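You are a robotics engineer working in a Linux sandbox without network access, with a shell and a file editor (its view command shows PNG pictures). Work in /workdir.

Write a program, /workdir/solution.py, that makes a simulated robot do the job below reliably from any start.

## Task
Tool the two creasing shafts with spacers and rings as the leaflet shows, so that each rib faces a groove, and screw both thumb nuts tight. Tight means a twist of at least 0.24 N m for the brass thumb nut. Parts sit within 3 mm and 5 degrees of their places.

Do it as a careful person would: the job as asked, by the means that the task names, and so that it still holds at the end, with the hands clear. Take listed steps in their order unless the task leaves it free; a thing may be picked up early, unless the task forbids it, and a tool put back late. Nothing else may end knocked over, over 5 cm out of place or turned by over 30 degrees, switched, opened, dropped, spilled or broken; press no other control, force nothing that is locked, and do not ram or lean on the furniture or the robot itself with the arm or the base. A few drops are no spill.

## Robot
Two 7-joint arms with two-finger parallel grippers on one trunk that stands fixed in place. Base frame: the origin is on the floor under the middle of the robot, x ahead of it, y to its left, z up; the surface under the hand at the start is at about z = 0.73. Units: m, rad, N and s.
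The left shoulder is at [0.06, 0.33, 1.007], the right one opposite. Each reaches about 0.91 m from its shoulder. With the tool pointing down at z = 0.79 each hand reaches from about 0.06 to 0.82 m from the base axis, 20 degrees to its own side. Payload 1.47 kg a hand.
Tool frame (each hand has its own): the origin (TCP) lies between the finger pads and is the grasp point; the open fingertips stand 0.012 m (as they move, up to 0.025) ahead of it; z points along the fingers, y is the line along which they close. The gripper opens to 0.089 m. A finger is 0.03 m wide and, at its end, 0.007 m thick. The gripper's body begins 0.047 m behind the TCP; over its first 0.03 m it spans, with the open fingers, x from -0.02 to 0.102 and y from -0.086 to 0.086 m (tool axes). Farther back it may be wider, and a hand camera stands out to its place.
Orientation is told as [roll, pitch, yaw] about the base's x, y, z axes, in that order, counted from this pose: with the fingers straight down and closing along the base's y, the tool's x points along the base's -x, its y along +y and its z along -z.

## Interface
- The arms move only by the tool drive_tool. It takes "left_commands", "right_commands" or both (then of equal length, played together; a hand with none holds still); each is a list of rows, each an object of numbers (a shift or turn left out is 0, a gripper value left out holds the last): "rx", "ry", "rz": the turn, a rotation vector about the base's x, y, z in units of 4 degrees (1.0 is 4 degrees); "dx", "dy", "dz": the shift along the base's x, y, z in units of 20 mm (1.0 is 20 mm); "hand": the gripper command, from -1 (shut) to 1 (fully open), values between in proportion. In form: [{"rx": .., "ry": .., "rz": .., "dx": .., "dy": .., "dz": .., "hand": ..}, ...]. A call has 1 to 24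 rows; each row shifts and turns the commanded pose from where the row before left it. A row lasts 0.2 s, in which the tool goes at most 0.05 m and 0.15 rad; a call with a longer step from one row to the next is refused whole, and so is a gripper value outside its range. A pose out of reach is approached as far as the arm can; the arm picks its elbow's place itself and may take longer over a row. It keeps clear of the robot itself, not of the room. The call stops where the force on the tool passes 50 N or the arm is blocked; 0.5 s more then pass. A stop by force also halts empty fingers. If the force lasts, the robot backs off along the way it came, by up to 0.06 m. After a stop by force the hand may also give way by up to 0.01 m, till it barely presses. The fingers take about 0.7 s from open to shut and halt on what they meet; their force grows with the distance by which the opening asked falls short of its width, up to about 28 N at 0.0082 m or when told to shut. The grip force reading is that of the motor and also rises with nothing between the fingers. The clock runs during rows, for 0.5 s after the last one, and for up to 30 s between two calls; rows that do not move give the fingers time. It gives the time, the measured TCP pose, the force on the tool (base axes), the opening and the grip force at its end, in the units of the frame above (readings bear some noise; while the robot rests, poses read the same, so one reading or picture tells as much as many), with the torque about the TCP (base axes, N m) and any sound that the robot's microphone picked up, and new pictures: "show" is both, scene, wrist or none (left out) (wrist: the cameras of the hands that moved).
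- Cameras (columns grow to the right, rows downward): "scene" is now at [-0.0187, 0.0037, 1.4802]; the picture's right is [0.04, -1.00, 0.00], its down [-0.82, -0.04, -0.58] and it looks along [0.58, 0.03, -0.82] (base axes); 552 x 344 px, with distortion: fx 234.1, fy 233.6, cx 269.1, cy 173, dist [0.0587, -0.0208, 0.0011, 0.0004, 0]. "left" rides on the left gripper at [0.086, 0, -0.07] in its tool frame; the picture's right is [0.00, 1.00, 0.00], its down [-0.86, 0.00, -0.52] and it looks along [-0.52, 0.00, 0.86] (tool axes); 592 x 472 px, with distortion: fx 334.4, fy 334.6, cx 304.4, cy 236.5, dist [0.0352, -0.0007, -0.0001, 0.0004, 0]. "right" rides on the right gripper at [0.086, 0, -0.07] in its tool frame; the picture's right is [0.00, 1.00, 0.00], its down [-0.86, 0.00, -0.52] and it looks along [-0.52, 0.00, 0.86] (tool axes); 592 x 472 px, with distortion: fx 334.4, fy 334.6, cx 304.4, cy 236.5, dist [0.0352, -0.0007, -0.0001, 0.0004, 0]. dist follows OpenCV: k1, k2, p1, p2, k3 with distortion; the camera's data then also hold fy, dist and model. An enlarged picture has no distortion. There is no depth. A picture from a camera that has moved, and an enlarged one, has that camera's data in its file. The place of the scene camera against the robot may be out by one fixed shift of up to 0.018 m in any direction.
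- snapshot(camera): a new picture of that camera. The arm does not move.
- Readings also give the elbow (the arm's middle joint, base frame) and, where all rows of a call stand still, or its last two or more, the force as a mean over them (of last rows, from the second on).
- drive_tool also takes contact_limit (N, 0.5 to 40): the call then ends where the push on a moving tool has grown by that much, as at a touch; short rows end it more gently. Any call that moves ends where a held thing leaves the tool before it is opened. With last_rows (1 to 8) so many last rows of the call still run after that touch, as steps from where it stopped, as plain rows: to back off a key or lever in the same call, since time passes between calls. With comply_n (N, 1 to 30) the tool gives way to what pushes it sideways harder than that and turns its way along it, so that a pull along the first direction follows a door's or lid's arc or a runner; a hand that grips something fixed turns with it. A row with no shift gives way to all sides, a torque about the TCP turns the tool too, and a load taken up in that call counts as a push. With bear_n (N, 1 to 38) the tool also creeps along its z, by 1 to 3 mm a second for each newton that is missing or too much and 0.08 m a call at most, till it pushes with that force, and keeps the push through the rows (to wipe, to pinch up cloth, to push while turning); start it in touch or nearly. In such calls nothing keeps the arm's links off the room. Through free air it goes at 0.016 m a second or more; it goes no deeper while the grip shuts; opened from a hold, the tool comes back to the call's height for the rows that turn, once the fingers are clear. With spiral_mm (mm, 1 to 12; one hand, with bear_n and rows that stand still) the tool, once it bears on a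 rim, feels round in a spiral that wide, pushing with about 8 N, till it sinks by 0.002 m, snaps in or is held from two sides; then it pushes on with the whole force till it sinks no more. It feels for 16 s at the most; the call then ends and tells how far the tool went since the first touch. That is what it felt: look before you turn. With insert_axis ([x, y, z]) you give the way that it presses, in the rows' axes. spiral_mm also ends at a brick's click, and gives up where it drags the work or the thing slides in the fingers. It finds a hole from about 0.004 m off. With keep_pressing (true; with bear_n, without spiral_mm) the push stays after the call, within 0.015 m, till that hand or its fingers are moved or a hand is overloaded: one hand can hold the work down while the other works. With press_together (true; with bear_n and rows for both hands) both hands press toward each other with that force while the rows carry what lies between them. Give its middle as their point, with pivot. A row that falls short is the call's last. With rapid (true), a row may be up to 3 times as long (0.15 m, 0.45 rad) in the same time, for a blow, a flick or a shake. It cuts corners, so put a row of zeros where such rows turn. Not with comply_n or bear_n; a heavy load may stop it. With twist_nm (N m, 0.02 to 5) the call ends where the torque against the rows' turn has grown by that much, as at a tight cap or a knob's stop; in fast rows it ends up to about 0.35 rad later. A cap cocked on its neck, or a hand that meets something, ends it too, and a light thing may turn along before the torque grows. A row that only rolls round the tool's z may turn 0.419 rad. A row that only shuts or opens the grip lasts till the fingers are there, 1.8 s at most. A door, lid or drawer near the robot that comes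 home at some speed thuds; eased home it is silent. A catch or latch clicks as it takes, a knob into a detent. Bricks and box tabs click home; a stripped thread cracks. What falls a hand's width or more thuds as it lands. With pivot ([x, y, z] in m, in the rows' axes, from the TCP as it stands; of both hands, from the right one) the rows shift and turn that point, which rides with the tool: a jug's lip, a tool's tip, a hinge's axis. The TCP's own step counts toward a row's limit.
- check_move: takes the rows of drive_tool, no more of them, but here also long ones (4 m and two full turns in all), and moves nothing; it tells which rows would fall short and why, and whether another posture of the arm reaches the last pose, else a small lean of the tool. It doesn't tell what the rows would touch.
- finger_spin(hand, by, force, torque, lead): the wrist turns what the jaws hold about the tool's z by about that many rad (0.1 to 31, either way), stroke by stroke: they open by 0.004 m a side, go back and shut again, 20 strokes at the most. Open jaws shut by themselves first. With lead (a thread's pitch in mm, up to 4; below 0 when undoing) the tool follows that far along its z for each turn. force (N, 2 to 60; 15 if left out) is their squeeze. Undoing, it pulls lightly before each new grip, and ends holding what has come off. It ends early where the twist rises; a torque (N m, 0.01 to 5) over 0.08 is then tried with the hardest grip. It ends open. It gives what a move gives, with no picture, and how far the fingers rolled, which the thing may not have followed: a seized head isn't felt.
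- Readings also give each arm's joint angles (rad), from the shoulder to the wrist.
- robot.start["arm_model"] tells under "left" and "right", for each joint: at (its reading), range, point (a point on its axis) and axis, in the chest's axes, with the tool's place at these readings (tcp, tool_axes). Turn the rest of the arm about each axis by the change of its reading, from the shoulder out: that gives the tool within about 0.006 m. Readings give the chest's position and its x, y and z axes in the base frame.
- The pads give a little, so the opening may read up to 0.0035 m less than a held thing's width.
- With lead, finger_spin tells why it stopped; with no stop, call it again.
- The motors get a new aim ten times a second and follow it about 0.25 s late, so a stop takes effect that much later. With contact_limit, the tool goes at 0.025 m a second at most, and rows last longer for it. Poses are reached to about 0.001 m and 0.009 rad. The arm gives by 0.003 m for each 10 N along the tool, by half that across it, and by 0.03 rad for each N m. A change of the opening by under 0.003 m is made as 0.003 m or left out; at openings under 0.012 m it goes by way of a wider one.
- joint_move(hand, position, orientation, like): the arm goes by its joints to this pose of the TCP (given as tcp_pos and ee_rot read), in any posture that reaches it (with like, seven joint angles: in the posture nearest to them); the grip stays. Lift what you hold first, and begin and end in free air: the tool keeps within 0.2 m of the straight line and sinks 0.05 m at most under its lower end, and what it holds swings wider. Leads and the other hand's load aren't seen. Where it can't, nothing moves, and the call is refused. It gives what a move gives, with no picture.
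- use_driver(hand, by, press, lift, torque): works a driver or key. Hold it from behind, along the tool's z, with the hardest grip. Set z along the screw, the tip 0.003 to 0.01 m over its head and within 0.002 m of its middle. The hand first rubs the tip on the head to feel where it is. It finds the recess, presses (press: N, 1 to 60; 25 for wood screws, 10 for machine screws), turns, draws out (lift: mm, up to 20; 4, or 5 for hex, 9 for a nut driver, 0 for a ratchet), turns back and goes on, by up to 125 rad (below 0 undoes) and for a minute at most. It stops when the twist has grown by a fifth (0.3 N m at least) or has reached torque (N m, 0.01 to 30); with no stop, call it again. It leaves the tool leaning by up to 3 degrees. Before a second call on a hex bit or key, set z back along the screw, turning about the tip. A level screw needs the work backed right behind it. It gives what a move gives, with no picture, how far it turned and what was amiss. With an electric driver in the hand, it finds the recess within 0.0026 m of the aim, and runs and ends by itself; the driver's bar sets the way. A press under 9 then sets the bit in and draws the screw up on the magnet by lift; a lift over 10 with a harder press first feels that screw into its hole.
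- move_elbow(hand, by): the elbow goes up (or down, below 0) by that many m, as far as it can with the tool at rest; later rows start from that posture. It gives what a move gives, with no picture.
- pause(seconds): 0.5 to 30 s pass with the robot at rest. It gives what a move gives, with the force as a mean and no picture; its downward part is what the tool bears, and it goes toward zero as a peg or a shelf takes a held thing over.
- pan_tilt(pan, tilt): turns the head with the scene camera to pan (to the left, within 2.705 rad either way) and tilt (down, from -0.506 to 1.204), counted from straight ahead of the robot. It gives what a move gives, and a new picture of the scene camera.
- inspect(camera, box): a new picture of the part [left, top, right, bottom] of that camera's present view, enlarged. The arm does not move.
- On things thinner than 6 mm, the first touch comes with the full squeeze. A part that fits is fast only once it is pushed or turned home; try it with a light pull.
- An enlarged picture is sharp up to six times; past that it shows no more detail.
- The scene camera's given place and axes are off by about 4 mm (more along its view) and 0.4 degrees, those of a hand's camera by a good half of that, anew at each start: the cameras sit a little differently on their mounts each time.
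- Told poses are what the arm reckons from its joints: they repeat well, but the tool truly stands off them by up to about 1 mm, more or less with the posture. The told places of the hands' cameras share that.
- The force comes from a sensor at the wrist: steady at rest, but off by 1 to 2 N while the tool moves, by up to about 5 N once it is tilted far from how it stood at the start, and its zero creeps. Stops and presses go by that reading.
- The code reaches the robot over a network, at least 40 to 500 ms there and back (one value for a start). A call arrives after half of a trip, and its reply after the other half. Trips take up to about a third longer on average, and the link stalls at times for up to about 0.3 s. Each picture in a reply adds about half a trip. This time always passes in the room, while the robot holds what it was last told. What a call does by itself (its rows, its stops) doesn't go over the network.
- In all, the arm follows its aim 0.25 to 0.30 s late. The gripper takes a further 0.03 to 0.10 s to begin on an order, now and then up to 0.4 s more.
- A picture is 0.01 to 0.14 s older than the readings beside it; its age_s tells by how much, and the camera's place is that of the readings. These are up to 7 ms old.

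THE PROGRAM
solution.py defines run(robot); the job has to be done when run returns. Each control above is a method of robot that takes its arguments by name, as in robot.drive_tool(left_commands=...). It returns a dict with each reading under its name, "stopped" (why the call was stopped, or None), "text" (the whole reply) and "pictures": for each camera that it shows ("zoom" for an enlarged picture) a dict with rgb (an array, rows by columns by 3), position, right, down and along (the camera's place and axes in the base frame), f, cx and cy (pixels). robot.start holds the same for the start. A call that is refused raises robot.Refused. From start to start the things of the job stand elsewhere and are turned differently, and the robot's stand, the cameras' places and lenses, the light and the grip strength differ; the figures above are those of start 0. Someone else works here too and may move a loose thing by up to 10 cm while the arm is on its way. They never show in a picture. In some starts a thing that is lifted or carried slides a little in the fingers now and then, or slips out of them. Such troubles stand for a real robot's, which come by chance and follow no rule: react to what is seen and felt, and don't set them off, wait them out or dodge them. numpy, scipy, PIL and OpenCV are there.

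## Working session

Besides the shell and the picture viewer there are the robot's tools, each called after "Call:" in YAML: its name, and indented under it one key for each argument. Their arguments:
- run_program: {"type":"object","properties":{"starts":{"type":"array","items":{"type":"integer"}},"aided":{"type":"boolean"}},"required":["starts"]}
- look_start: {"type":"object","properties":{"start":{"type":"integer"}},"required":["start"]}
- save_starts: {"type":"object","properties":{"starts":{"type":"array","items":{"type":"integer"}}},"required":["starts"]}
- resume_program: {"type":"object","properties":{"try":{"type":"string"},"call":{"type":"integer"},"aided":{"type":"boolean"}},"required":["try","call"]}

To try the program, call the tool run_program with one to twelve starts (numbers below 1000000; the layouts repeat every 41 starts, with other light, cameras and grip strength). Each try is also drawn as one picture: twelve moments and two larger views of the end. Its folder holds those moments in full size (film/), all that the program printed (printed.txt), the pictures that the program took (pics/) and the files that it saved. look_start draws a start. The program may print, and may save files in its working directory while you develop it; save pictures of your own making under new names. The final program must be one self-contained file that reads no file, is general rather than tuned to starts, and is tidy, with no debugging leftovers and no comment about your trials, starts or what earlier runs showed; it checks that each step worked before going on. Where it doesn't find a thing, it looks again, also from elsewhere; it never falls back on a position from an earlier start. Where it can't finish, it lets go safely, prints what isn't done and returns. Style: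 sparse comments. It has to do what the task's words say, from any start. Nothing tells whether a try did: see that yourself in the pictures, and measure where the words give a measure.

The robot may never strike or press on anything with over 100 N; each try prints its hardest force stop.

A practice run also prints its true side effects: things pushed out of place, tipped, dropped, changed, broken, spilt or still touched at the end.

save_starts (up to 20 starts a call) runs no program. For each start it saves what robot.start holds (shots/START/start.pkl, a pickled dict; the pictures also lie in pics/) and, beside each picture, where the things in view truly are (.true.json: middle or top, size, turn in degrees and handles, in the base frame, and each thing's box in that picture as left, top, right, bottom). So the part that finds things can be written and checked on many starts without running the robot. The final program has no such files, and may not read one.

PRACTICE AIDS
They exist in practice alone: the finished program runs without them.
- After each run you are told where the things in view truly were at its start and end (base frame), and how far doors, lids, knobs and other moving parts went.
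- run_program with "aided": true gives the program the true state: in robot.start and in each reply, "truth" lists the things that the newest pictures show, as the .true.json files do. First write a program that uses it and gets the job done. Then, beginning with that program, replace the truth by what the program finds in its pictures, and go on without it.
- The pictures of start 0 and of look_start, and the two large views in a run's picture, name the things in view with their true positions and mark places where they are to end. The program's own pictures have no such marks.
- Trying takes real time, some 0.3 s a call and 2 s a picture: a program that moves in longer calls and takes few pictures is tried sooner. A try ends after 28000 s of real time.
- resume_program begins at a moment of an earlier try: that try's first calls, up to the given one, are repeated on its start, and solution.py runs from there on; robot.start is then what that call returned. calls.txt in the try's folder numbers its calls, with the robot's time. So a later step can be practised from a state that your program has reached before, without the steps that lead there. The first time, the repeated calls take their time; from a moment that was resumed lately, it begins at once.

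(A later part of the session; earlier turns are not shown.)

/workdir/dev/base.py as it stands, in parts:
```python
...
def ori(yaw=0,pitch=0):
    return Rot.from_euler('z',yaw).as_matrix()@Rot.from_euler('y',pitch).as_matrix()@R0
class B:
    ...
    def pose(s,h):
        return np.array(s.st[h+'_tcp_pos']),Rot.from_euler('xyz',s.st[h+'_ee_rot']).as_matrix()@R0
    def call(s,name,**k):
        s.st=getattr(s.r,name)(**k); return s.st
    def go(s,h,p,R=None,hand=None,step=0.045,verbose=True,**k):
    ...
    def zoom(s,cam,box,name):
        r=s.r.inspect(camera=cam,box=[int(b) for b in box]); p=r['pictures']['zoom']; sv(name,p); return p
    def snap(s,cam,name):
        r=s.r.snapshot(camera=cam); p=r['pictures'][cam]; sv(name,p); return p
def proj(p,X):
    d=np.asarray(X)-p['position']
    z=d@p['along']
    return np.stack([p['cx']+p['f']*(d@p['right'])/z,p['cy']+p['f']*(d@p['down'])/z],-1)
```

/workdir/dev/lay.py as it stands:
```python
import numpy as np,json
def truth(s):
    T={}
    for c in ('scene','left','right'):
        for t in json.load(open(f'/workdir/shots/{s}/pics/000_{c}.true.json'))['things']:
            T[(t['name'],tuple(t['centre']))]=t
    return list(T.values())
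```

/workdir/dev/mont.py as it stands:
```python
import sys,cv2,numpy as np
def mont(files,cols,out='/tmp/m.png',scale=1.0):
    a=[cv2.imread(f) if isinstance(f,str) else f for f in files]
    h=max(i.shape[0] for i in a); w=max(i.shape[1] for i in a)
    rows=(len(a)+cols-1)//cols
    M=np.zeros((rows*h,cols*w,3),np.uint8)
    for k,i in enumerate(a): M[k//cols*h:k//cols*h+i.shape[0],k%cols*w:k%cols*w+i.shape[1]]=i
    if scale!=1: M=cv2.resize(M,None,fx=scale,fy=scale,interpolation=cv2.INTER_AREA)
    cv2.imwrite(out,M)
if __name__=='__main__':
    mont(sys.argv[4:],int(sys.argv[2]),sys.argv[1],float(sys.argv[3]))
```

```bash
cd /workdir; head -c 5200 runs/007_start0/printed.txt; python3 -c "
import pickle,re
for s in range(40):
    d=pickle.load(open(f'shots/{s}/start.pkl','rb'))
    if s%4==1 or s in (34,35,17): print(s,d['left_tcp_pos'],d['left_joint angles'],d['right_tcp_pos'],d['right_joint angles'])
"
```

```text
taken
dict_keys(['stopped', 'text', 'time_s', 'left_tcp_pos', 'left_ee_rot', 'left_wrist_force', 'left_wrist_torque', 'left_gripper_width', 'left_grasp_force', 'left_joint angles', 'left_elbow', 'right_tcp_pos', 'right_ee_rot', 'right_wrist_force', 'right_wrist_torque', 'right_gripper_width', 'right_grasp_force', 'right_joint angles', 'right_elbow', 'chest position', 'chest axes', 'head pan, tilt', 'taken', 'pictures', 'arm_model'])
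dict_keys(['stopped', 'text', 'left hand would fall short', 'pictures'])
left hand would fall short: row 3, 4, 5, 6, 7 (row 3: joint 1, 7 at its end (1 is at the shoulder); short by 0.007 m and 0.017 rad; another posture of the arm reaches the last pose)
left hand would fall short: row 7 (row 7: joint 3, 7 at its end (1 is at the shoulder); short by 0.012 m and 0.0 rad; another posture of the arm reaches the last pose)
left hand would fall short: row 3 (row 3: joint 1 at its end (1 is at the shoulder); short by 0.021 m and 0.017 rad; no clear posture reaches the last pose from here; it does with the tool turned by [0.157, -0.506, 0.0] rad about the base axes)
go left [0.411 0.411 0.93 ] err [  22.7 -183.    -0.9] [ 0.48  0.31 10.6 ] None 95.9 [0.3, 0.1, -0.4] 0.0496
[3.051, 0.237, -2.796, 2.389, 0.089, 0.986, -3.061] [0.0411, 0.3099, 1.303] ['left hand out of reach, approached as far as the arm can: row 3 (row 3: joint 1, 7 at its end (1 is at the shoulder); short by 0.007 m and 0.017 rad)', "left joints allow a turn about the tool's z of: [0.0, -6.283]"]
go left [0.411 0.411 0.93 ] err [-0.4  0.   0.4] [-0.15 -0.21  0.29] None 97.6 [-0.2, 0.2, 0.1] 0.0496
0.5 [2.475, 0.361, -2.728, 2.482, 0.175, 0.998, -3.009] [0.027, 0.2769, 1.2982] ["left joints allow a turn about the tool's z of: [0.175, -6.283]"]
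go left [0.411 0.411 0.93 ] err [-0.1 -0.4  0.8] [0. 0. 0.] None 100.5 [0.1, 0.2, 0.0] 0.0496
2 [2.22, 0.414, -2.491, 2.471, 0.29, 1.025, -1.607] [0.0369, 0.2469, 1.292] ["left joints allow a turn about the tool's z of: [1.571, -5.411]"]
go left [0.411 0.411 0.93 ] err [ 0.2 -0.7 -0.5] [-0.16 -0.06 -0.22] None 103.3 [0.0, 0.2, 0.0] 0.0496
3.5 [1.957, 0.522, -2.262, 2.461, 0.456, 1.079, -0.25] [0.0529, 0.2061, 1.278] ["left joints allow a turn about the tool's z of: [3.142, -3.84]"]
go left [0.411 0.411 0.93 ] err [0.1 0.8 0. ] [-0.08 -0.14 -0.1 ] None 106.2 [-0.1, -0.1, 0.0] 0.0496
5 [1.672, 0.766, -2.063, 2.433, 0.707, 1.229, 1.04] [0.0869, 0.1409, 1.2349] ["left joints allow a turn about the tool's z of: [4.538, -2.269]"]
go left [0.411 0.411 0.93 ] err [ 0.5  0.6 -0.1] [ 0.05 -0.03  0.01] None 108.1 [0.2, 0.3, 0.2] 0.0496
5.8 [1.552, 0.934, -2.014, 2.414, 0.84, 1.353, 1.733] [0.1121, 0.1091, 1.1988] ["left joints allow a turn about the tool's z of: [5.411, -1.571]"]
go left [0.411 0.411 0.93 ] err [ 0.3 -0.2 -0.2] [0.21 0.08 0.07] None 112.1 [-0.1, 0.3, 0.1] 0.0496
3.5 [1.955, 0.522, -2.257, 2.459, 0.449, 1.077, -0.239] [0.054, 0.206, 1.278] ["left joints allow a turn about the tool's z of: [3.142, -3.84]"]
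go left [0.411 0.411 0.93 ] err [0.8 0.6 0.2] [0.19 0.08 0.  ] None 116.4 [0.1, 0.1, 0.0] 0.0496
1 [2.402, 0.367, -2.656, 2.475, 0.195, 1.002, -2.531] [0.0309, 0.27, 1.2969] ["left joints allow a turn about the tool's z of: [0.524, -6.283]"]
go left [0.72 0.3  0.93] err [-0.6 -0.7 -0.7] [ 0.1  -0.06  0.23] None 118.7 [0.0, 0.2, 0.2] 0.0496
1 [2.786, -0.838, -2.416, 1.093, -0.529, 1.386, -1.85] [0.3011, 0.382, 1.1738] ["left joints allow a turn about the tool's z of: [1.222, -5.061]"]
go left [0.75 0.3  0.93] err [-0.2  1.3  2. ] [-0.42 -0.34 -0.17] None 119.5 [-1.5, 2.3, 2.8] 0.0493
1 [2.909, -0.998, -2.443, 0.764, -0.564, 1.51, -1.915] [0.329, 0.3589, 1.132] ["left joints allow a turn about the tool's z of: [1.222, -5.061]"]
go left [0.76 0.3  0.93] err [ 1.3 -1.3  0.1] [-0.16 -0.03 -0.29] None 120.5 [-1.0, 1.9, 2.4] 0.0496
1 [3.051, -1.152, -2.489, 0.424, -0.588, 1.642, -1.984] [0.3459, 0.324, 1.088] ["left joints allow a turn about the tool's z of: [1.047, -4.887]"]
go left [0.77 0.3  0.93] err [-9.  -1.4 -0.3] [-0.1   0.06 -0.29] None 121.4 [-1.6, 1.6, 2.8] 0.0496
1 [3.053, -1.154, -2.491, 0.421, -0.588, 1.642, -1.984] [0.3471, 0.3226, 1.0868] ['left hand out of reach, approached as far as the arm can: row 1 (row 1: joint 1 at its end (1 is at the shoulder); short by 0.008 m and 0.0 rad)', "left joints allow a turn about the tool's z of: [1.047, -4.887]"]
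go left [0.78 0.3  0.93] err [-17.2  -1.1  -0.7] [ 0.29 -0.39  0.23] None 122.2 [-2.2, 1.2, 3.5] 0.0496
1 [3.061, -1.161, -2.498, 0.407, -0.592, 1.641, -1.977] [0.3471, 0.3209, 1.0851] ['left hand out of reach, approached as far as the arm can: row 1 (row 1: joint 1 at its end (1 is at the shoulder); short by 0.018 m and 0.0 rad)', "left joints allow a turn about the tool's z of: [1.047, -4.887]"]
go left [0.5  0.3  0.93] err [-0.6  0.8 -1. ] [-0.13  0.22  0.11] None 125.4 [-0.1, 0.2, 0.0] 0.0496
1 [1.611, -0.49, -1.408, 2.183, -0.545, 1.112, -1.653] [0.1172, 0.4591, 1.2691] ["left joints allow a turn about the tool's z of: [1.745, -5.061]"]
1 [0.4632, 0.2267, 1.0383] [1.271, -0.356, -0.876, 2.051, -0.279, 1.333, -2.649] [0.3712, -0.1267, 1.0905] [1.045, -0.389, -0.372, 2.042, -0.14, 1.468, -2.424]
5 [0.3721, 0.1213, 1.0741] [1.063, -0.384, -0.386, 2.082, -0.143, 1.419, -2.417] [0.4974, -0.2717, 0.9963] [1.368, -0.29, -1.126, 2.072, -0.279, 1.21, -2.782]
9 [0.4107, 0.2129, 1.0724] [0.651, -0.386, -0.267, 2.103, -0.101, 1.412, -2.723] [0.3687, -0.1316, 1.0736] [1.068, -0.417, -0.396, 2.107, -0.159, 1.426, -2.416]
13 [0.4039, 0.2258, 1.046] [0.644, -0.428, -0.286, 2.21, -0.12, 1.346, -2.733] [0.4465, -0.1236, 0.9982] [0.73, -0.127, -0.229, 2.086, -0.031, 1.178, -2.625]
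17 [0.3876, 0.0532, 1.0747] [0.572, -0.171, 0.117, 1.915, 0.021, 1.396, -2.459] [0.4646, -0.3595, 1.0632] [-1.061, -0.396, 0.817, 2.016, 0.29, 1.41, 2.81]
21 [0.4011, 0.2307, 1.036] [1.349, -0.679, -0.801, 2.225, -0.473, 1.442, -2.403] [0.4924, -0.1132, 1.0509] [0.375, 0.014, 0.091, 1.784, -0.002, 1.344, -2.676]
25 [0.4641, 0.2647, 1.0201] [1.466, -0.576, -1.056, 2.103, -0.504, 1.375, -2.546] [0.4136, -0.2077, 1.0644] [1.389, -0.572, -0.801, 2.098, -0.403, 1.475, -2.424]
29 [0.4375, 0.1516, 1.0626] [0.702, -0.216, -0.232, 1.99, -0.049, 1.363, -2.656] [0.3807, -0.2636, 1.0661] [1.265, -0.775, -0.716, 2.208, -0.478, 1.571, -2.433]
33 [0.406, 0.2217, 1.0556] [1.281, -0.588, -0.742, 2.157, -0.387, 1.452, -2.464] [0.3827, -0.0839, 1.0723] [0.792, -0.25, -0.122, 1.998, -0.031, 1.393, -2.463]
34 [0.4837, 0.4262, 1.0931] [-1.389, -0.305, 0.991, 1.833, 0.255, 1.482, 2.702] [0.4924, -0.093, 1.0609] [0.291, 0.047, 0.215, 1.717, -0.01, 1.377, -2.632]
35 [0.3576, 0.5982, 1.0729] [-0.606, -0.267, -0.11, 2.012, -0.03, 1.395, 2.435] [0.4132, -0.2098, 1.0837] [1.346, -0.541, -0.763, 2.04, -0.365, 1.52, -2.452]
37 [0.4188, 0.1965, 1.0216] [1.47, -0.578, -0.895, 2.187, -0.45, 1.363, -2.381] [0.4813, -0.1006, 1.0974] [0.428, 0.01, 0.072, 1.655, -0.002, 1.477, -2.642]
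```

```bash
cd /workdir
cat >> dev/base.py <<'E'
SH={'left':np.array([0.06,0.33,1.007]),'right':np.array([0.06,-0.33,1.007])}
def wrap(a): return (a+np.pi)%(2*np.pi)-np.pi
def tip(w):
    s=(0.035465-(0.089-w)/2)/0.055
    return 0.012+0.055*np.sqrt(1-s*s)-0.042
def hv(w): return float(np.clip(w/0.089*2-1,-1,1))
def extra(r): return [l[:200] for l in r['text'].split('\n') if not l.startswith(('left_','right_','chest','head','time'))]
def short(r,h='left'): return (r['time_s'],r[h+'_tcp_pos'],r[h+'_ee_rot'],r[h+'_wrist_force'],r[h+'_wrist_torque'],r[h+'_gripper_width'],r[h+'_grasp_force'],r[h+'_joint angles'],extra(r))
def canon(h,p,yaw):
    d=np.array(p)-SH[h]; az=np.arctan2(d[1],d[0]); r=np.hypot(d[0],d[1])-0.076; z=d[2]+0.2468
    a,c=0.29767,0.35116; L=np.hypot(r,z)
    bend=np.arccos(np.clip((L*L-a*a-c*c)/(2*a*c),-1,1))
    q2=np.arctan2(r,z)-np.arctan2(c*np.sin(bend),a+c*np.cos(bend))-0.1773; q4=bend+0.3998
    s=1 if h=='right' else -1
    return [float(v) for v in (s*az,q2,0,q4,0,np.pi-q2-q4,-s*wrap(yaw+np.pi-az))]
E
cat dev/base.py > solution.py; cat >> solution.py <<'E'
def run(robot):
    b=B(robot); h='left'
    s=np.array([0.4497,0.1015]); a=np.radians(10)
    b.go(h,[0.45,0.1,1.0])
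    top=0.756+0.012+0.03+0.014+0.02
    for k,(name,p,yw,D,H) in enumerate([('ring',[0.355,0.312],144,.048,.014),('ring',[0.411,0.411],-166,.048,.014),('red',[0.624,0.39],0,.035,.012),('nut',[0.515,0.311],0,.036,.016)]):
        y0=y1=1.0
        if 'ring' in name:
            d=(a-np.radians(yw))%(2*np.pi); y0=0.8; y1=y0+d
        off=tip(D)+0.002
        like=canon(h,[p[0],p[1],1.0],y0); print('like',np.round(like,3))
        r=b.call('joint_move',hand=h,position=[p[0],p[1],1.0],orientation=[0,0,float(wrap(y0))],like=like); print(short(r))
        b.go(h,[p[0],p[1],0.81],ori(y0),hand=hv(D+0.02))
        b.go(h,[p[0],p[1],0.736+off],ori(y0),step=0.02)
        print(short(b.call('drive_tool',left_commands=[{'hand':-1}])))
        b.go(h,[p[0],p[1],0.96],ori(y0))
        b.go(h,[(s[0]+p[0])/2,(s[1]+p[1])/2,0.96],ori((y0+y1)/2))
        b.go(h,[s[0],s[1],0.89+off+0.045],ori(y1)); print(short(b.st),np.round(canon(h,b.st['left_tcp_pos'],y1),2))
        pc=b.snap(h,f'b{k}'); b.zoom(h,[200,130,410,400],f'bz{k}')
        b.go(h,[s[0],s[1],0.89+off+0.003],ori(y1))
        z=max(top+off,0.89-0.047+0.004)
        if 'nut' in name:
            b.go(h,[s[0],s[1],0.89+off-0.012],ori(y1),contact_limit=5,step=0.002)
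            print(short(b.st))
            b.zoom(h,[200,150,410,400],f'n0')
            for i in range(4):
                r=b.call('finger_spin',hand=h,by=12,force=30,torque=0.3,lead=1.5)
                print(short(r))
                b.zoom(h,[200,150,410,400],f'n{i+1}')
            break
        b.go(h,[s[0],s[1],z],ori(y1),contact_limit=12,step=0.005)
        print(short(b.st))
        b.call('drive_tool',left_commands=[{'hand':hv(D+0.015)}])
        b.go(h,[s[0],s[1],0.93],ori(y1))
        b.snap(h,f'c{k}')
        b.go(h,[s[0],s[1],1.0],ori(y1))
        top+=H
    b.go(h,[s[0],s[1],0.93]); b.snap(h,'e0'); b.zoom(h,[200,130,410,330],'e1')
    b.go(h,[s[0],s[1],1.0])
E
```

```text
(no output)
```

Call:
resume_program:
  try: "006_start0"
  call: 76

```text
start 0: the program ran to its end; ended at 371 s after 70 calls; force stops 0; side effects: none; picture: runs/008_start0/film.png
truly, at the start (base frame, m): creasing shaft stand middle [0.51, 0.112, 0.813], turned 10.0 degrees; red spacer middle [0.452, 0.298, 0.742], turned 160.0 degrees; rib ring middle [0.324, 0.355, 0.743], turned 140.0 degrees; green spacer middle [0.612, 0.327, 0.751], turned 60.0 degrees; rib ring middle [0.544, 0.224, 0.743], turned -100.0 degrees; blue spacer middle [0.391, 0.237, 0.746], turned -149.0 degrees; rib ring middle [0.411, 0.411, 0.743], turned -166.0 degrees; red spacer middle [0.624, 0.39, 0.742], turned -114.0 degrees; red spacer middle [0.633, -0.109, 0.742], turned 96.0 degrees; groove ring middle [0.578, -0.25, 0.743], turned 103.0 degrees; green spacer middle [0.353, -0.278, 0.751], turned 27.0 degrees; groove ring middle [0.357, -0.141, 0.743], turned -96.0 degrees; blue spacer middle [0.519, -0.313, 0.746], turned 14.0 degrees; groove ring middle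 [0.679, -0.208, 0.743], turned 29.0 degrees; red spacer middle [0.499, -0.006, 0.742], turned -89.0 degrees; brass thumb nut middle [0.515, 0.311, 0.744], turned 162.0 degrees
truly, at the end (base frame, m): creasing shaft stand middle [0.51, 0.112, 0.813], turned 10.0 degrees; red spacer middle [0.449, 0.101, 0.762], turned 164.0 degrees; rib ring middle [0.449, 0.101, 0.839], turned 15.0 degrees; green spacer middle [0.449, 0.101, 0.783], turned 60.0 degrees; rib ring middle [0.449, 0.101, 0.805], turned 13.0 degrees; blue spacer middle [0.449, 0.102, 0.822], turned -164.0 degrees; rib ring middle [0.449, 0.101, 0.853], turned 12.0 degrees; red spacer middle [0.449, 0.101, 0.865], turned -116.0 degrees; red spacer middle [0.633, -0.109, 0.742], turned 96.0 degrees; groove ring middle [0.578, -0.25, 0.743], turned 103.0 degrees; green spacer middle [0.353, -0.278, 0.751], turned 27.0 degrees; groove ring middle [0.357, -0.141, 0.743], turned -96.0 degrees; blue spacer middle [0.519, -0.313, 0.746], turned 14.0 degrees; groove ring middle [0.679, -0.208, 0.743], turned 29.0 degrees; red spacer middle [0.499, -0.006, 0.742], turned -89.0 degrees; brass thumb nut middle [0.449, 0.101, 0.879], turned 24.0 degrees
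.1], ["left joints allow a turn about the tool's z of: [1.745, -5.934]"])
go left [0.515 0.311 0.96 ] err [-0.2 -0.5 -0.5] [ 0.13 -0.01  0.  ] None 176.0 [0.2, 0.1, -1.4] 0.0349
go left [0.4824 0.2062 0.96  ] err [0.5 0.1 0.2] [-0.41 -0.01 -0.29] None 177.2 [0.2, 0.3, -1.4] 0.0349
go left [0.4497 0.1015 0.9613] err [-0.1  0.5  0.4] [0.03 0.05 0.  ] None 178.5 [0.3, 0.1, -1.4] 0.0349
(178.5, [0.4496, 0.102, 0.9617], [0.001, 0.0, 1.0], [0.3, 0.1, -1.4], [-0.01, 0.04, 0.0], 0.0349, 28.1, [0.269, -0.052, 0.257, 2.114, 0.014, 1.082, -1.623], ["left joints allow a turn about the tool's z of: [1.396, -4.538]"]) [ 0.53 -0.05  0.    2.12  0.    1.08 -1.61]
go left [0.4497 0.1015 0.9193] err [ 0.3 -0.4 -0.1] [ 0.13 -0.01 -0.11] None 179.7 [0.2, 0.4, -1.3] 0.0349
go left [0.4497 0.1015 0.9043] err [-0.2 -0.4 10.6] [0.09 0.14 0.  ] stopped in row 5 (left hand): the force on the tool changed by as much as was asked; the commanded pose now lies on the row's line, as far along as the tool got 181.5 [-0.1, 0.3, -1.2] 0.0349
(181.5, [0.4495, 0.1011, 0.9149], [0.003, 0.0, 1.0], [-0.1, 0.3, -1.2], [-0.03, 0.01, 0.0], 0.0349, 27.5, [0.271, 0.003, 0.26, 2.194, -0.002, 0.948, -1.609], ["left joints allow a turn about the tool's z of: [1.396, -4.538]", "stopped in row 5 (left hand): the force on the tool changed by as much as was asked; the commanded pose now lies on the row's line, as far along as the tool got"])
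(233.2, [0.4492, 0.102, 0.9123], [-0.004, -0.005, 1.567], [-0.2, 0.5, 0.2], [-0.06, -0.03, 0.0], 0.0525, 0.1, [0.271, 0.003, 0.262, 2.203, -0.009, 0.935, -1.035], ['fingers rolled: 12.008', 'strokes: 5'])
(286.1, [0.449, 0.101, 0.9099], [-0.021, -0.001, 2.129], [0.0, 0.5, -0.3], [-0.08, 0.0, 0.01], 0.0525, 0.1, [0.271, 0.002, 0.271, 2.213, -0.026, 0.918, -0.456], ['fingers rolled: 12.008', 'strokes: 6'])
(340.2, [0.449, 0.1008, 0.9077], [-0.023, 0.011, 2.696], [0.2, 0.5, -0.1], [-0.08, 0.03, 0.01], 0.0525, 0.0, [0.272, 0.005, 0.271, 2.217, -0.031, 0.913, 0.117], ['fingers rolled: 12.008', 'strokes: 6'])
(368.5, [0.4488, 0.1008, 0.9073], [-0.028, -0.002, 2.239], [0.3, 0.4, -0.2], [-0.06, 0.05, 0.01], 0.0525, 0.1, [0.265, 0.005, 0.278, 2.218, -0.037, 0.911, -0.337], ['fingers rolled: 4.485', 'strokes: 4', 'stopped: the twist at the wrist rose to the torque asked for'])
go left [0.4497 0.1015 0.93  ] err [ 0.3  0.1 -0.2] [0. 0. 0.] None 369.7 [0.1, 0.3, -0.3] 0.0525
go left [0.4497 0.1015 1.    ] err [-0.4  0.1 -0.3] [-0.   -0.    0.11] None 371.1 [0.1, 0.5, -0.5] 0.0525
```

```bash
cd /workdir; grep -v '^go' runs/008_start0/printed.txt | cut -c1-250 | head -16; cd runs/008_start0; python3 ../../dev/mont.py /tmp/m.png 4 0.7 bz0.png bz2.png bz3.png c2.png n0.png n1.png n4.png e1.png
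```

```text
like [ 0.061 -0.631  0.     2.504  0.     1.269 -2.281]
(98.8, [0.3549, 0.3122, 1.0002], [0.002, 0.002, 0.801], [0.0, -0.1, 0.2], [0.03, 0.0, 0.0], 0.0496, 0.0, [0.051, -0.628, 0.007, 2.501, 0.005, 1.272, -2.285], [])
(103.6, [0.3554, 0.3113, 0.7614], [0.0, -0.002, 0.801], [0.3, -0.1, 0.2], [-0.03, -0.01, 0.01], 0.0477, 28.2, [0.084, -0.079, -0.023, 2.869, -0.007, 0.349, -2.272], ["left joints allow a turn about the tool's z of: [0.698, -5.411]"])
(112.6, [0.4494, 0.1016, 0.9598], [0.007, -0.006, -1.536], [0.0, 0.6, -1.5], [-0.07, 0.0, 0.0], 0.0474, 26.6, [-0.716, -0.166, 1.196, 2.126, 0.178, 1.075, 1.997], ["left joints allow a turn about the tool's z of: [5.061, -1.745]"]) [ 0.53 -0.05  0.  
(117.3, [0.4494, 0.1009, 0.8568], [-0.004, 0.002, -1.538], [-0.1, 0.3, -1.3], [0.0, -0.03, 0.0], 0.0467, 25.8, [-0.611, 0.248, 1.168, 2.255, -0.314, 0.817, 2.368], ["left joints allow a turn about the tool's z of: [5.934, -0.698]"])
like [-0.227 -0.391  0.     2.331  0.     1.202 -2.568]
(126.7, [0.4116, 0.4109, 1.0003], [0.0, 0.0, 0.803], [0.0, 0.2, 0.3], [-0.03, 0.0, 0.0], 0.0634, 0.1, [-0.208, -0.391, -0.017, 2.328, -0.007, 1.203, -2.559], [])
(131.5, [0.4107, 0.4111, 0.7608], [0.0, 0.0, 0.794], [0.0, 0.3, 0.2], [-0.03, -0.02, 0.01], 0.0464, 27.7, [-0.182, 0.094, -0.044, 2.651, 0.01, 0.396, -2.583], ["left joints allow a turn about the tool's z of: [0.524, -5.76]"])
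(139.2, [0.4501, 0.1021, 0.9594], [0.002, -0.002, -2.407], [0.1, -0.1, -1.3], [0.02, 0.01, -0.01], 0.0464, 27.8, [-0.396, -0.082, 0.904, 2.121, 0.075, 1.072, 1.206], ["left joints allow a turn about the tool's z of: [4.189, -2.618]"]) [ 0.53 -0.05  0
(143.3, [0.4501, 0.1017, 0.8713], [-0.005, 0.005, -2.417], [0.3, 0.1, -1.4], [-0.01, 0.04, 0.0], 0.0464, 27.4, [-0.354, 0.115, 0.899, 2.248, -0.133, 0.829, 1.354], ["left joints allow a turn about the tool's z of: [5.061, -1.745]"])
like [-0.106  0.315  0.     1.542  0.     1.284 -2.248]
(151.3, [0.6237, 0.3897, 0.9997], [-0.002, 0.0, 0.997], [0.2, 0.0, -0.1], [0.01, 0.02, -0.01], 0.0627, 0.0, [-0.159, 0.314, 0.065, 1.545, -0.021, 1.281, -2.238], [])
(155.9, [0.6235, 0.3896, 0.7618], [0.0, 0.0, 1.005], [-0.1, 0.2, 0.0], [-0.01, -0.01, 0.0], 0.0346, 27.7, [-0.124, 0.602, 0.019, 1.833, -0.016, 0.707, -2.231], ["left joints allow a turn about the tool's z of: [1.396, -5.934]"])
(160.6, [0.4499, 0.1014, 0.9612], [0.002, 0.004, 1.002], [0.2, 0.2, -0.6], [-0.01, 0.03, -0.01], 0.0346, 28.0, [0.194, -0.052, 0.33, 2.114, 0.024, 1.079, -1.628], ["left joints allow a turn about the tool's z of: [1.396, -4.712]"]) [ 0.53 -0.05  0.  
(163.9, [0.4497, 0.1011, 0.8861], [0.007, 0.003, 1.002], [-3.4, 0.5, 1.0], [-0.02, 0.13, 0.0], 0.0346, 28.0, [0.199, 0.054, 0.333, 2.227, -0.019, 0.873, -1.595], ["left joints allow a turn about the tool's z of: [1.396, -4.538]"])
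like [ 0.042 -0.067  0.     2.021  0.     1.188 -2.1  ]
```

View /tmp/m.png

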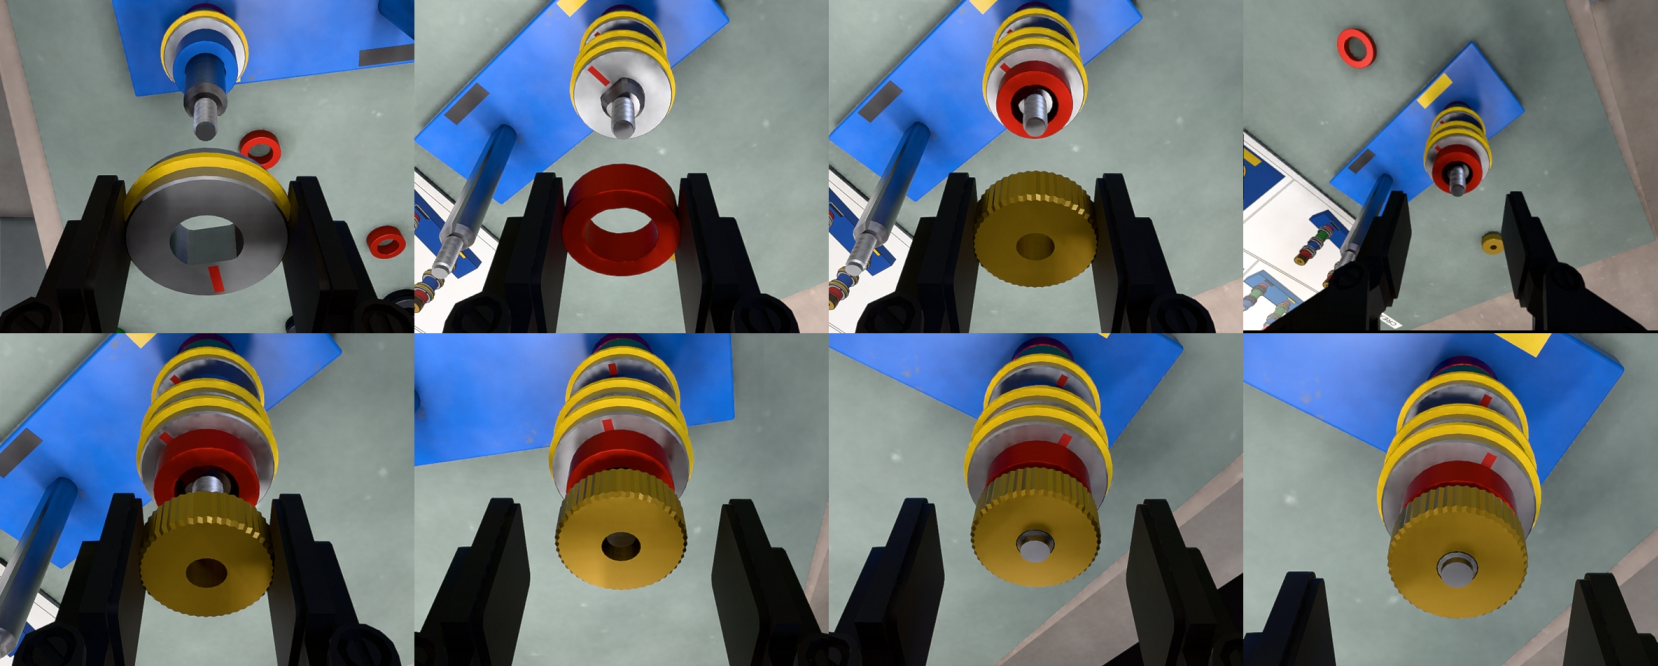

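```bash
cd /workdir
mkdir -p src; cat > src/10_vision.py <<'E'
def unit(v):
    return v / np.linalg.norm(v, axis=-1, keepdims=True)


def wrap(a):
    return (a + np.pi) % (2 * np.pi) - np.pi


def heading(v):
    return float(np.arctan2(v[1], v[0]))


def toward(angle):
    return np.array([np.cos(angle), np.sin(angle), 0.0])


def turn(rotvec):
    return Rotation.from_rotvec(rotvec).as_matrix()


class Pose:
    def __init__(self, p, R=None):
        self.p = np.array(p, float)
        self.R = np.eye(3) if R is None else np.array(R, float)

    def __call__(self, points):
        return np.asarray(points) @ self.R.T + self.p

    def __mul__(self, other):
        return Pose(self(other.p), self.R @ other.R)

    def inverse(self):
        return Pose(-self.R.T @ self.p, self.R.T)

    def nudged(self, step):
        return self * Pose(step[:3], turn(step[3:6]))

    @property
    def yaw(self):
        return heading(self.R[:, 0])

    @property
    def lean(self):
        return float(np.arccos(np.clip(self.R[2, 2], -1, 1)))


def upright(p, yaw=0.0):
    return Pose(p, turn([0, 0, yaw]))


class View:
    """A picture with its camera; mount is the correction of the camera's told pose."""

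    def __init__(self, picture, mount=None):
        self.rgb = np.asarray(picture["rgb"], np.float32)
        self.size = np.array(self.rgb.shape[1::-1])
        axes = np.column_stack([picture[k] for k in ("right", "down", "along")])
        self.told = Pose(picture["position"], Rotation.from_matrix(axes).as_matrix())
        self.camera = self.told if mount is None else self.told.nudged(mount)
        self.f = np.array([picture["f"], picture.get("fy", picture["f"])], float)
        self.c = np.array([picture["cx"], picture["cy"]], float)
        self.dist = np.array(picture.get("dist", np.zeros(5)), float)
        self.soft = cv2.GaussianBlur(self.rgb, (0, 0), 0.8)

    def project(self, points, camera=None):
        camera = camera or self.camera
        local = (np.asarray(points) - camera.p) @ camera.R
        depth = np.maximum(local[..., 2], 1e-3)
        x, y = np.clip(local[..., 0] / depth, -3, 3), np.clip(local[..., 1] / depth, -3, 3)
        k1, k2, p1, p2, k3 = self.dist
        r2 = np.minimum(x * x + y * y, 2.5)
        gain = 1 + r2 * (k1 + r2 * (k2 + r2 * k3))
        u = x * gain + 2 * p1 * x * y + p2 * (r2 + 2 * x * x)
        v = y * gain + 2 * p2 * x * y + p1 * (r2 + 2 * y * y)
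        return np.stack([u, v], -1) * self.f + self.c

    def rays(self, pixels):
        matrix = np.array([[self.f[0], 0, self.c[0]], [0, self.f[1], self.c[1]], [0, 0, 1]])
        flat = cv2.undistortPoints(np.array(pixels, float).reshape(-1, 1, 2), matrix, self.dist)[:, 0]
        return np.column_stack([flat, np.ones(len(flat))]) @ self.camera.R.T

    def on_level(self, pixels, z):
        rays = self.rays(pixels)
        return self.camera.p + rays * ((z - self.camera.p[2]) / np.minimum(rays[:, 2], -1e-3))[:, None]

    def inside(self, pixels, margin=1):
        return np.all((pixels >= margin) & (pixels <= self.size - 1 - margin), axis=-1)

    def sample(self, pixels, image=None):
        image = self.soft if image is None else image
        grid = np.asarray(pixels, np.float32)
        shape = grid.shape[:-1]
        grid = grid.reshape(shape[0], -1, 2)
        values = cv2.remap(image, grid, None, cv2.INTER_LINEAR, borderMode=cv2.BORDER_REPLICATE)
        return values.reshape(shape + image.shape[2:])

    def colours(self, points):
        return self.sample(self.project(points))

    def scale(self, point):
        """Pixels per metre at a point."""
        return self.f[0] / max((point - self.camera.p) @ self.camera.R[:, 2], 1e-3)


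# An outline is an array of rows [x, y, z, tangent x, y, z] in its thing's own frame.
def arc(radius, z, middle=0.0, half=np.pi, count=48):
    a = middle + half * (2 * (np.arange(count) + 0.5) / count - 1)
    zero = np.zeros(count)
    return np.column_stack([radius * np.cos(a), radius * np.sin(a), zero + z, -np.sin(a), np.cos(a), zero])


def segment(a, b, count, inset=0.08):
    a, b = np.array(a, float), np.array(b, float)
    points = a + np.linspace(inset, 1 - inset, count)[:, None] * (b - a)
    return np.hstack([points, np.tile(unit(b - a), (count, 1))])


def flanks(radius, low, high, eye, count):
    """The two lines in which an upright cylinder is seen to end."""
    spread = np.arccos(min(radius / max(np.hypot(eye[0], eye[1]), 1e-6), 1.0))
    feet = [radius * toward(heading(eye) + side * spread) for side in (-1, 1)]
    return np.vstack([segment(f + [0, 0, low], f + [0, 0, high], count) for f in feet])


def frame(x0, x1, y0, y1, z, step):
    corners = [(x0, y0, z), (x1, y0, z), (x1, y1, z), (x0, y1, z)]
    sides = zip(corners, corners[1:] + corners[:1])
    return np.vstack([segment(a, b, max(3, int(np.linalg.norm(np.subtract(a, b)) / step))) for a, b in sides])


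def normals_of(view, pose, outline):
    pixels = view.project(pose(outline[:, :3]))
    along = unit(view.project(pose(outline[:, :3] + 1e-4 * outline[:, 3:])) - pixels + 1e-12)
    return pixels, along[:, ::-1] * [1, -1], along


def edge_profiles(view, pose, outline, reach):
    """Edge strength across each point of an outline, from -reach to reach pixels."""
    pixels, across, along = normals_of(view, pose, outline)
    offsets = np.arange(-np.ceil(reach) - 1, np.ceil(reach) + 1.25, 0.5)
    grid = pixels[:, None] + offsets[None, :, None] * across[:, None]
    profile = np.mean([view.sample(grid + k * along[:, None]) for k in (-1.5, 0, 1.5)], axis=0)
    profile = np.sqrt(profile + 12)
    strength = np.linalg.norm(profile[:, 4:] - profile[:, :-4], axis=2)
    return pixels, across, offsets[2:-2], strength * view.inside(grid[:, 2:-2], 2)


class Matches:
    """Edges found in one picture near the points of an outline."""

    def __init__(self, view, pose, outline, reach):
        pixels, across, offsets, strength = edge_profiles(view, pose, outline, reach)
        middle = strength[:, 1:-1]
        peaks = (middle >= strength[:, :-2]) & (middle > strength[:, 2:]) & (middle > 0.35)
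        merit = peaks * np.sqrt(middle) * np.exp(-0.5 * (offsets[1:-1] / (0.6 * reach)) ** 2)
        best = merit.argmax(axis=1) + 1
        rows = np.arange(len(best))
        left, top, right = (strength[rows, best + k] for k in (-1, 0, 1))
        shift = offsets[best] + 0.25 * (right - left) / np.maximum(2 * top - left - right, 1e-6)
        visible = view.inside(pixels, 3)
        keep = peaks.any(axis=1) & visible
        self.view, self.visible = view, int(visible.sum())
        self.points, self.across = outline[keep, :3], across[keep]
        self.pixels = (pixels + shift[:, None] * across)[keep]
        self.weight = np.sqrt(np.minimum(top[keep] / 1.5, 1.0))

    def errors(self, pose, camera=None):
        return np.sum((self.view.project(pose(self.points), camera) - self.pixels) * self.across, axis=1)

    def support(self, pose, within):
        return float(np.sum(np.abs(self.errors(pose)) < within)) / max(self.visible, 20)


def robust_solve(errors, weight, spread, noise, start=None):
    """Parameters with a zero-mean prior of the given spread that minimise the errors, outliers aside."""
    spread = np.asarray(spread, float)
    x = np.zeros(len(spread)) if start is None else np.array(start, float)
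    free = np.flatnonzero(spread > 0)
    for _ in range(2):
        base = errors(x)
        slopes = np.column_stack([(errors(x + 1e-5 * np.eye(len(x))[i]) - base) / 1e-5 for i in free])
        step = np.zeros(len(free))
        for _ in range(6):
            w = weight ** 2 / (noise ** 2 + (base + slopes @ step) ** 2)
            prior = 1 / spread[free] ** 2
            step = -np.linalg.solve(slopes.T @ (slopes * w[:, None]) + np.diag(prior),
                                    slopes.T @ (w * base) + prior * x[free])
        x[free] += step
    return x


def fit(views, shape, pose, spread, reaches):
    """Pull a shape's outline onto the pictures' edges; gives the pose and the share of edges found."""
    x = np.zeros(6)
    for reach in reaches:
        now = pose.nudged(x)
        found = [Matches(v, now, shape(now.inverse()(v.camera.p)), max(reach * v.scale(now.p), 2.0)) for v in views]
        weight = np.concatenate([m.weight for m in found])
        if len(weight) < 12:
            return now, 0.0
        noise = max(0.25 * reach * views[0].scale(now.p), 0.6)
        x = robust_solve(lambda y: np.concatenate([m.errors(pose.nudged(y)) for m in found]), weight, spread, noise, x)
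    now = pose.nudged(x)
    return now, float(np.mean([m.support(now, max(0.0004 * m.view.scale(now.p), 0.9)) for m in found]))
E
cat > src/00_head.py <<'E'
import cv2
import numpy as np
from scipy.spatial.transform import Rotation
E
cat > dev/lib.py <<'E'
import glob,pickle,json,os,cv2,numpy as np
for _f in sorted(glob.glob('/workdir/src/*.py')):
    exec(compile(open(_f).read(),_f,'exec'),globals())
from mont import mont
from lay import truth
def load(path):
    if os.path.exists(path+'.pkl'): return pickle.load(open(path+'.pkl','rb'))
    d=json.load(open(path+'.json')); d['rgb']=cv2.imread(path+'.png')[:,:,::-1].copy(); return d
def draw(view,items,k=2):
    im=cv2.resize(np.clip(view.rgb,0,255).astype(np.uint8)[:,:,::-1],None,fx=k,fy=k,interpolation=cv2.INTER_CUBIC)
    for pts,col in items:
        uv=view.project(pts) if pts.shape[-1]==3 else pts
        for u,v in uv:
            if abs(u)<5000 and abs(v)<5000: cv2.circle(im,(int(round((u+0.5)*k-0.5)),int(round((v+0.5)*k-0.5))),1,col,-1)
    return im
def rect(view,pose,half,res,z=0.0):
    g=np.arange(-half,half+1e-9,res); X,Y=np.meshgrid(g,-g)
    return view.sample(view.project(pose(np.stack([X,Y,0*X+z],-1))),view.rgb).clip(0,255).astype(np.uint8)[:,:,::-1].copy()
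def grid(im,half,res,step=0.005):
    n=im.shape[0]
    for v in np.arange(-int(half/step),int(half/step)+1)*step:
        i=int(round((v+half)/res)); c=(0,255,255) if abs(v)<1e-9 else (255,0,255)
        im[i,::4]=c; im[::4,i]=c
    return im
E
cd dev; cat > m1.py <<'E'
from lib import *
D='/workdir/runs/005_start0/'
st=upright([0.51,0.112,0.756],np.radians(10))
ims=[]
for n in ('v0','v3'):
    v=View(load(D+n))
    ims.append(grid(rect(v,st,0.13,0.00033),0.13,0.00033,0.01))
mont(ims,2)
E
python3 m1.py
```

```text
Traceback (most recent call last):
  File "/workdir/dev/m1.py", line 7, in <module>
    ims.append(grid(rect(v,st,0.13,0.00033),0.13,0.00033,0.01))
               ~~~~^^^^^^^^^^^^^^^^^^^^^^^^^^^^^^^^^^^^^^^^^^^
  File "/workdir/dev/lib.py", line 23, in grid
    im[i,::4]=c; im[::4,i]=c
    ~~^^^^^^^
IndexError: index 788 is out of bounds for axis 0 with size 788
```

View /tmp/m.png

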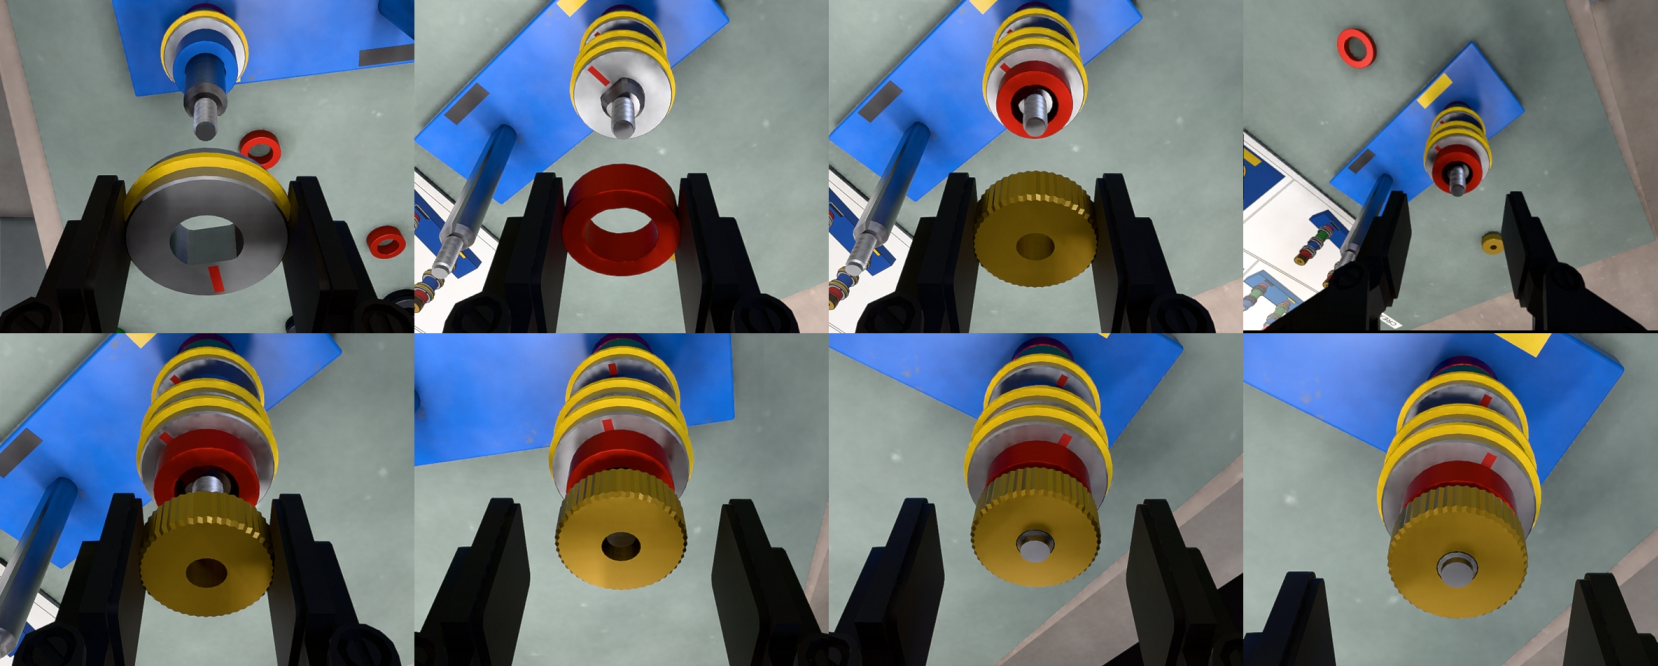

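```bash
cd /workdir; sed -i 's/i=int(round((v+half)\/res)); c=/i=min(n-1,int(round((v+half)\/res))); c=/' dev/lib.py; cat dev/base.py > solution.py; cat >> solution.py <<'E'
def run(robot):
    b=B(robot)
    sg={'left':1,'right':-1}
    def jm(h,p,phi):
        d=np.array(p)-SH[h]; yaw=float(wrap(np.arctan2(d[1],d[0])+phi-np.pi))
        r=b.call('joint_move',hand=h,position=[float(v) for v in p],orientation=[0,0,yaw],like=canon(h,p,yaw)); print(short(r,h)); return yaw
    def park(h): jm(h,[0.28,0.56*sg[h],1.08],-sg[h]*1.5)
    for h in sg: park(h)
    p=b.snap('scene','s0'); T=robot.snapshot(camera='scene')['truth']
    pickle.dump(T,open('truth.pkl','wb'))
    st=[t for t in T if 'stand' in t['name']][0]
    c=np.array(st['centre']); a=np.radians(st['yaw']); u=np.array([np.cos(a),np.sin(a),0])
    def zq(cam,p,X,w,name):
        q=proj(p,X); H,W=p['rgb'].shape[:2]; hh=w*H/W
        x0=np.clip(q[0]-w,0,W-2*w); y0=np.clip(q[1]-hh,0,H-2*hh)
        b.zoom(cam,[x0,y0,x0+2*w,y0+2*hh],name)
    zq('scene',p,[c[0],0.2,0.74],70,'sz0'); zq('scene',p,[c[0],-0.2,0.74],70,'sz1'); zq('scene',p,[c[0]+0.26,c[1],0.87],75,'sz2')
    for h in sg:
        s=c-u*0.06*sg[h]
        for k,phi in enumerate([-2.4,-0.8,0.8,2.4]):
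            if k==0: jm(h,[s[0],s[1],1.02],phi)
            d=s-SH[h]; yaw=np.arctan2(d[1],d[0])+phi-np.pi
            b.go(h,[s[0],s[1],0.96],ori(yaw),verbose=False)
            p=b.snap(h,f'{h}_v{k}'); zq(h,p,[s[0],s[1],0.875],55,f'{h}_vz{k}')
        b.go(h,[s[0],s[1],1.02],verbose=False)
        seen=set()
        for i,t in enumerate(T):
            P=np.array(t['centre'])
            if 'stand' in t['name'] or 'leaflet' in t['name'] or t['name'] in seen or P[1]*sg[h]<0.1 or P[0]>c[0]+0.05 or np.linalg.norm(P[:2]-c[:2])<0.2: continue
            seen.add(t['name'])
            yaw=jm(h,[P[0],P[1],1.0],-sg[h]*2.5)
            b.go(h,[P[0],P[1],0.83],verbose=False)
            p=b.snap(h,f'{h}_p{i}'); zq(h,p,P,75,f'{h}_pz{i}')
            b.go(h,[P[0],P[1],1.0],verbose=False)
        park(h)
E
```

```text
(no output)
```

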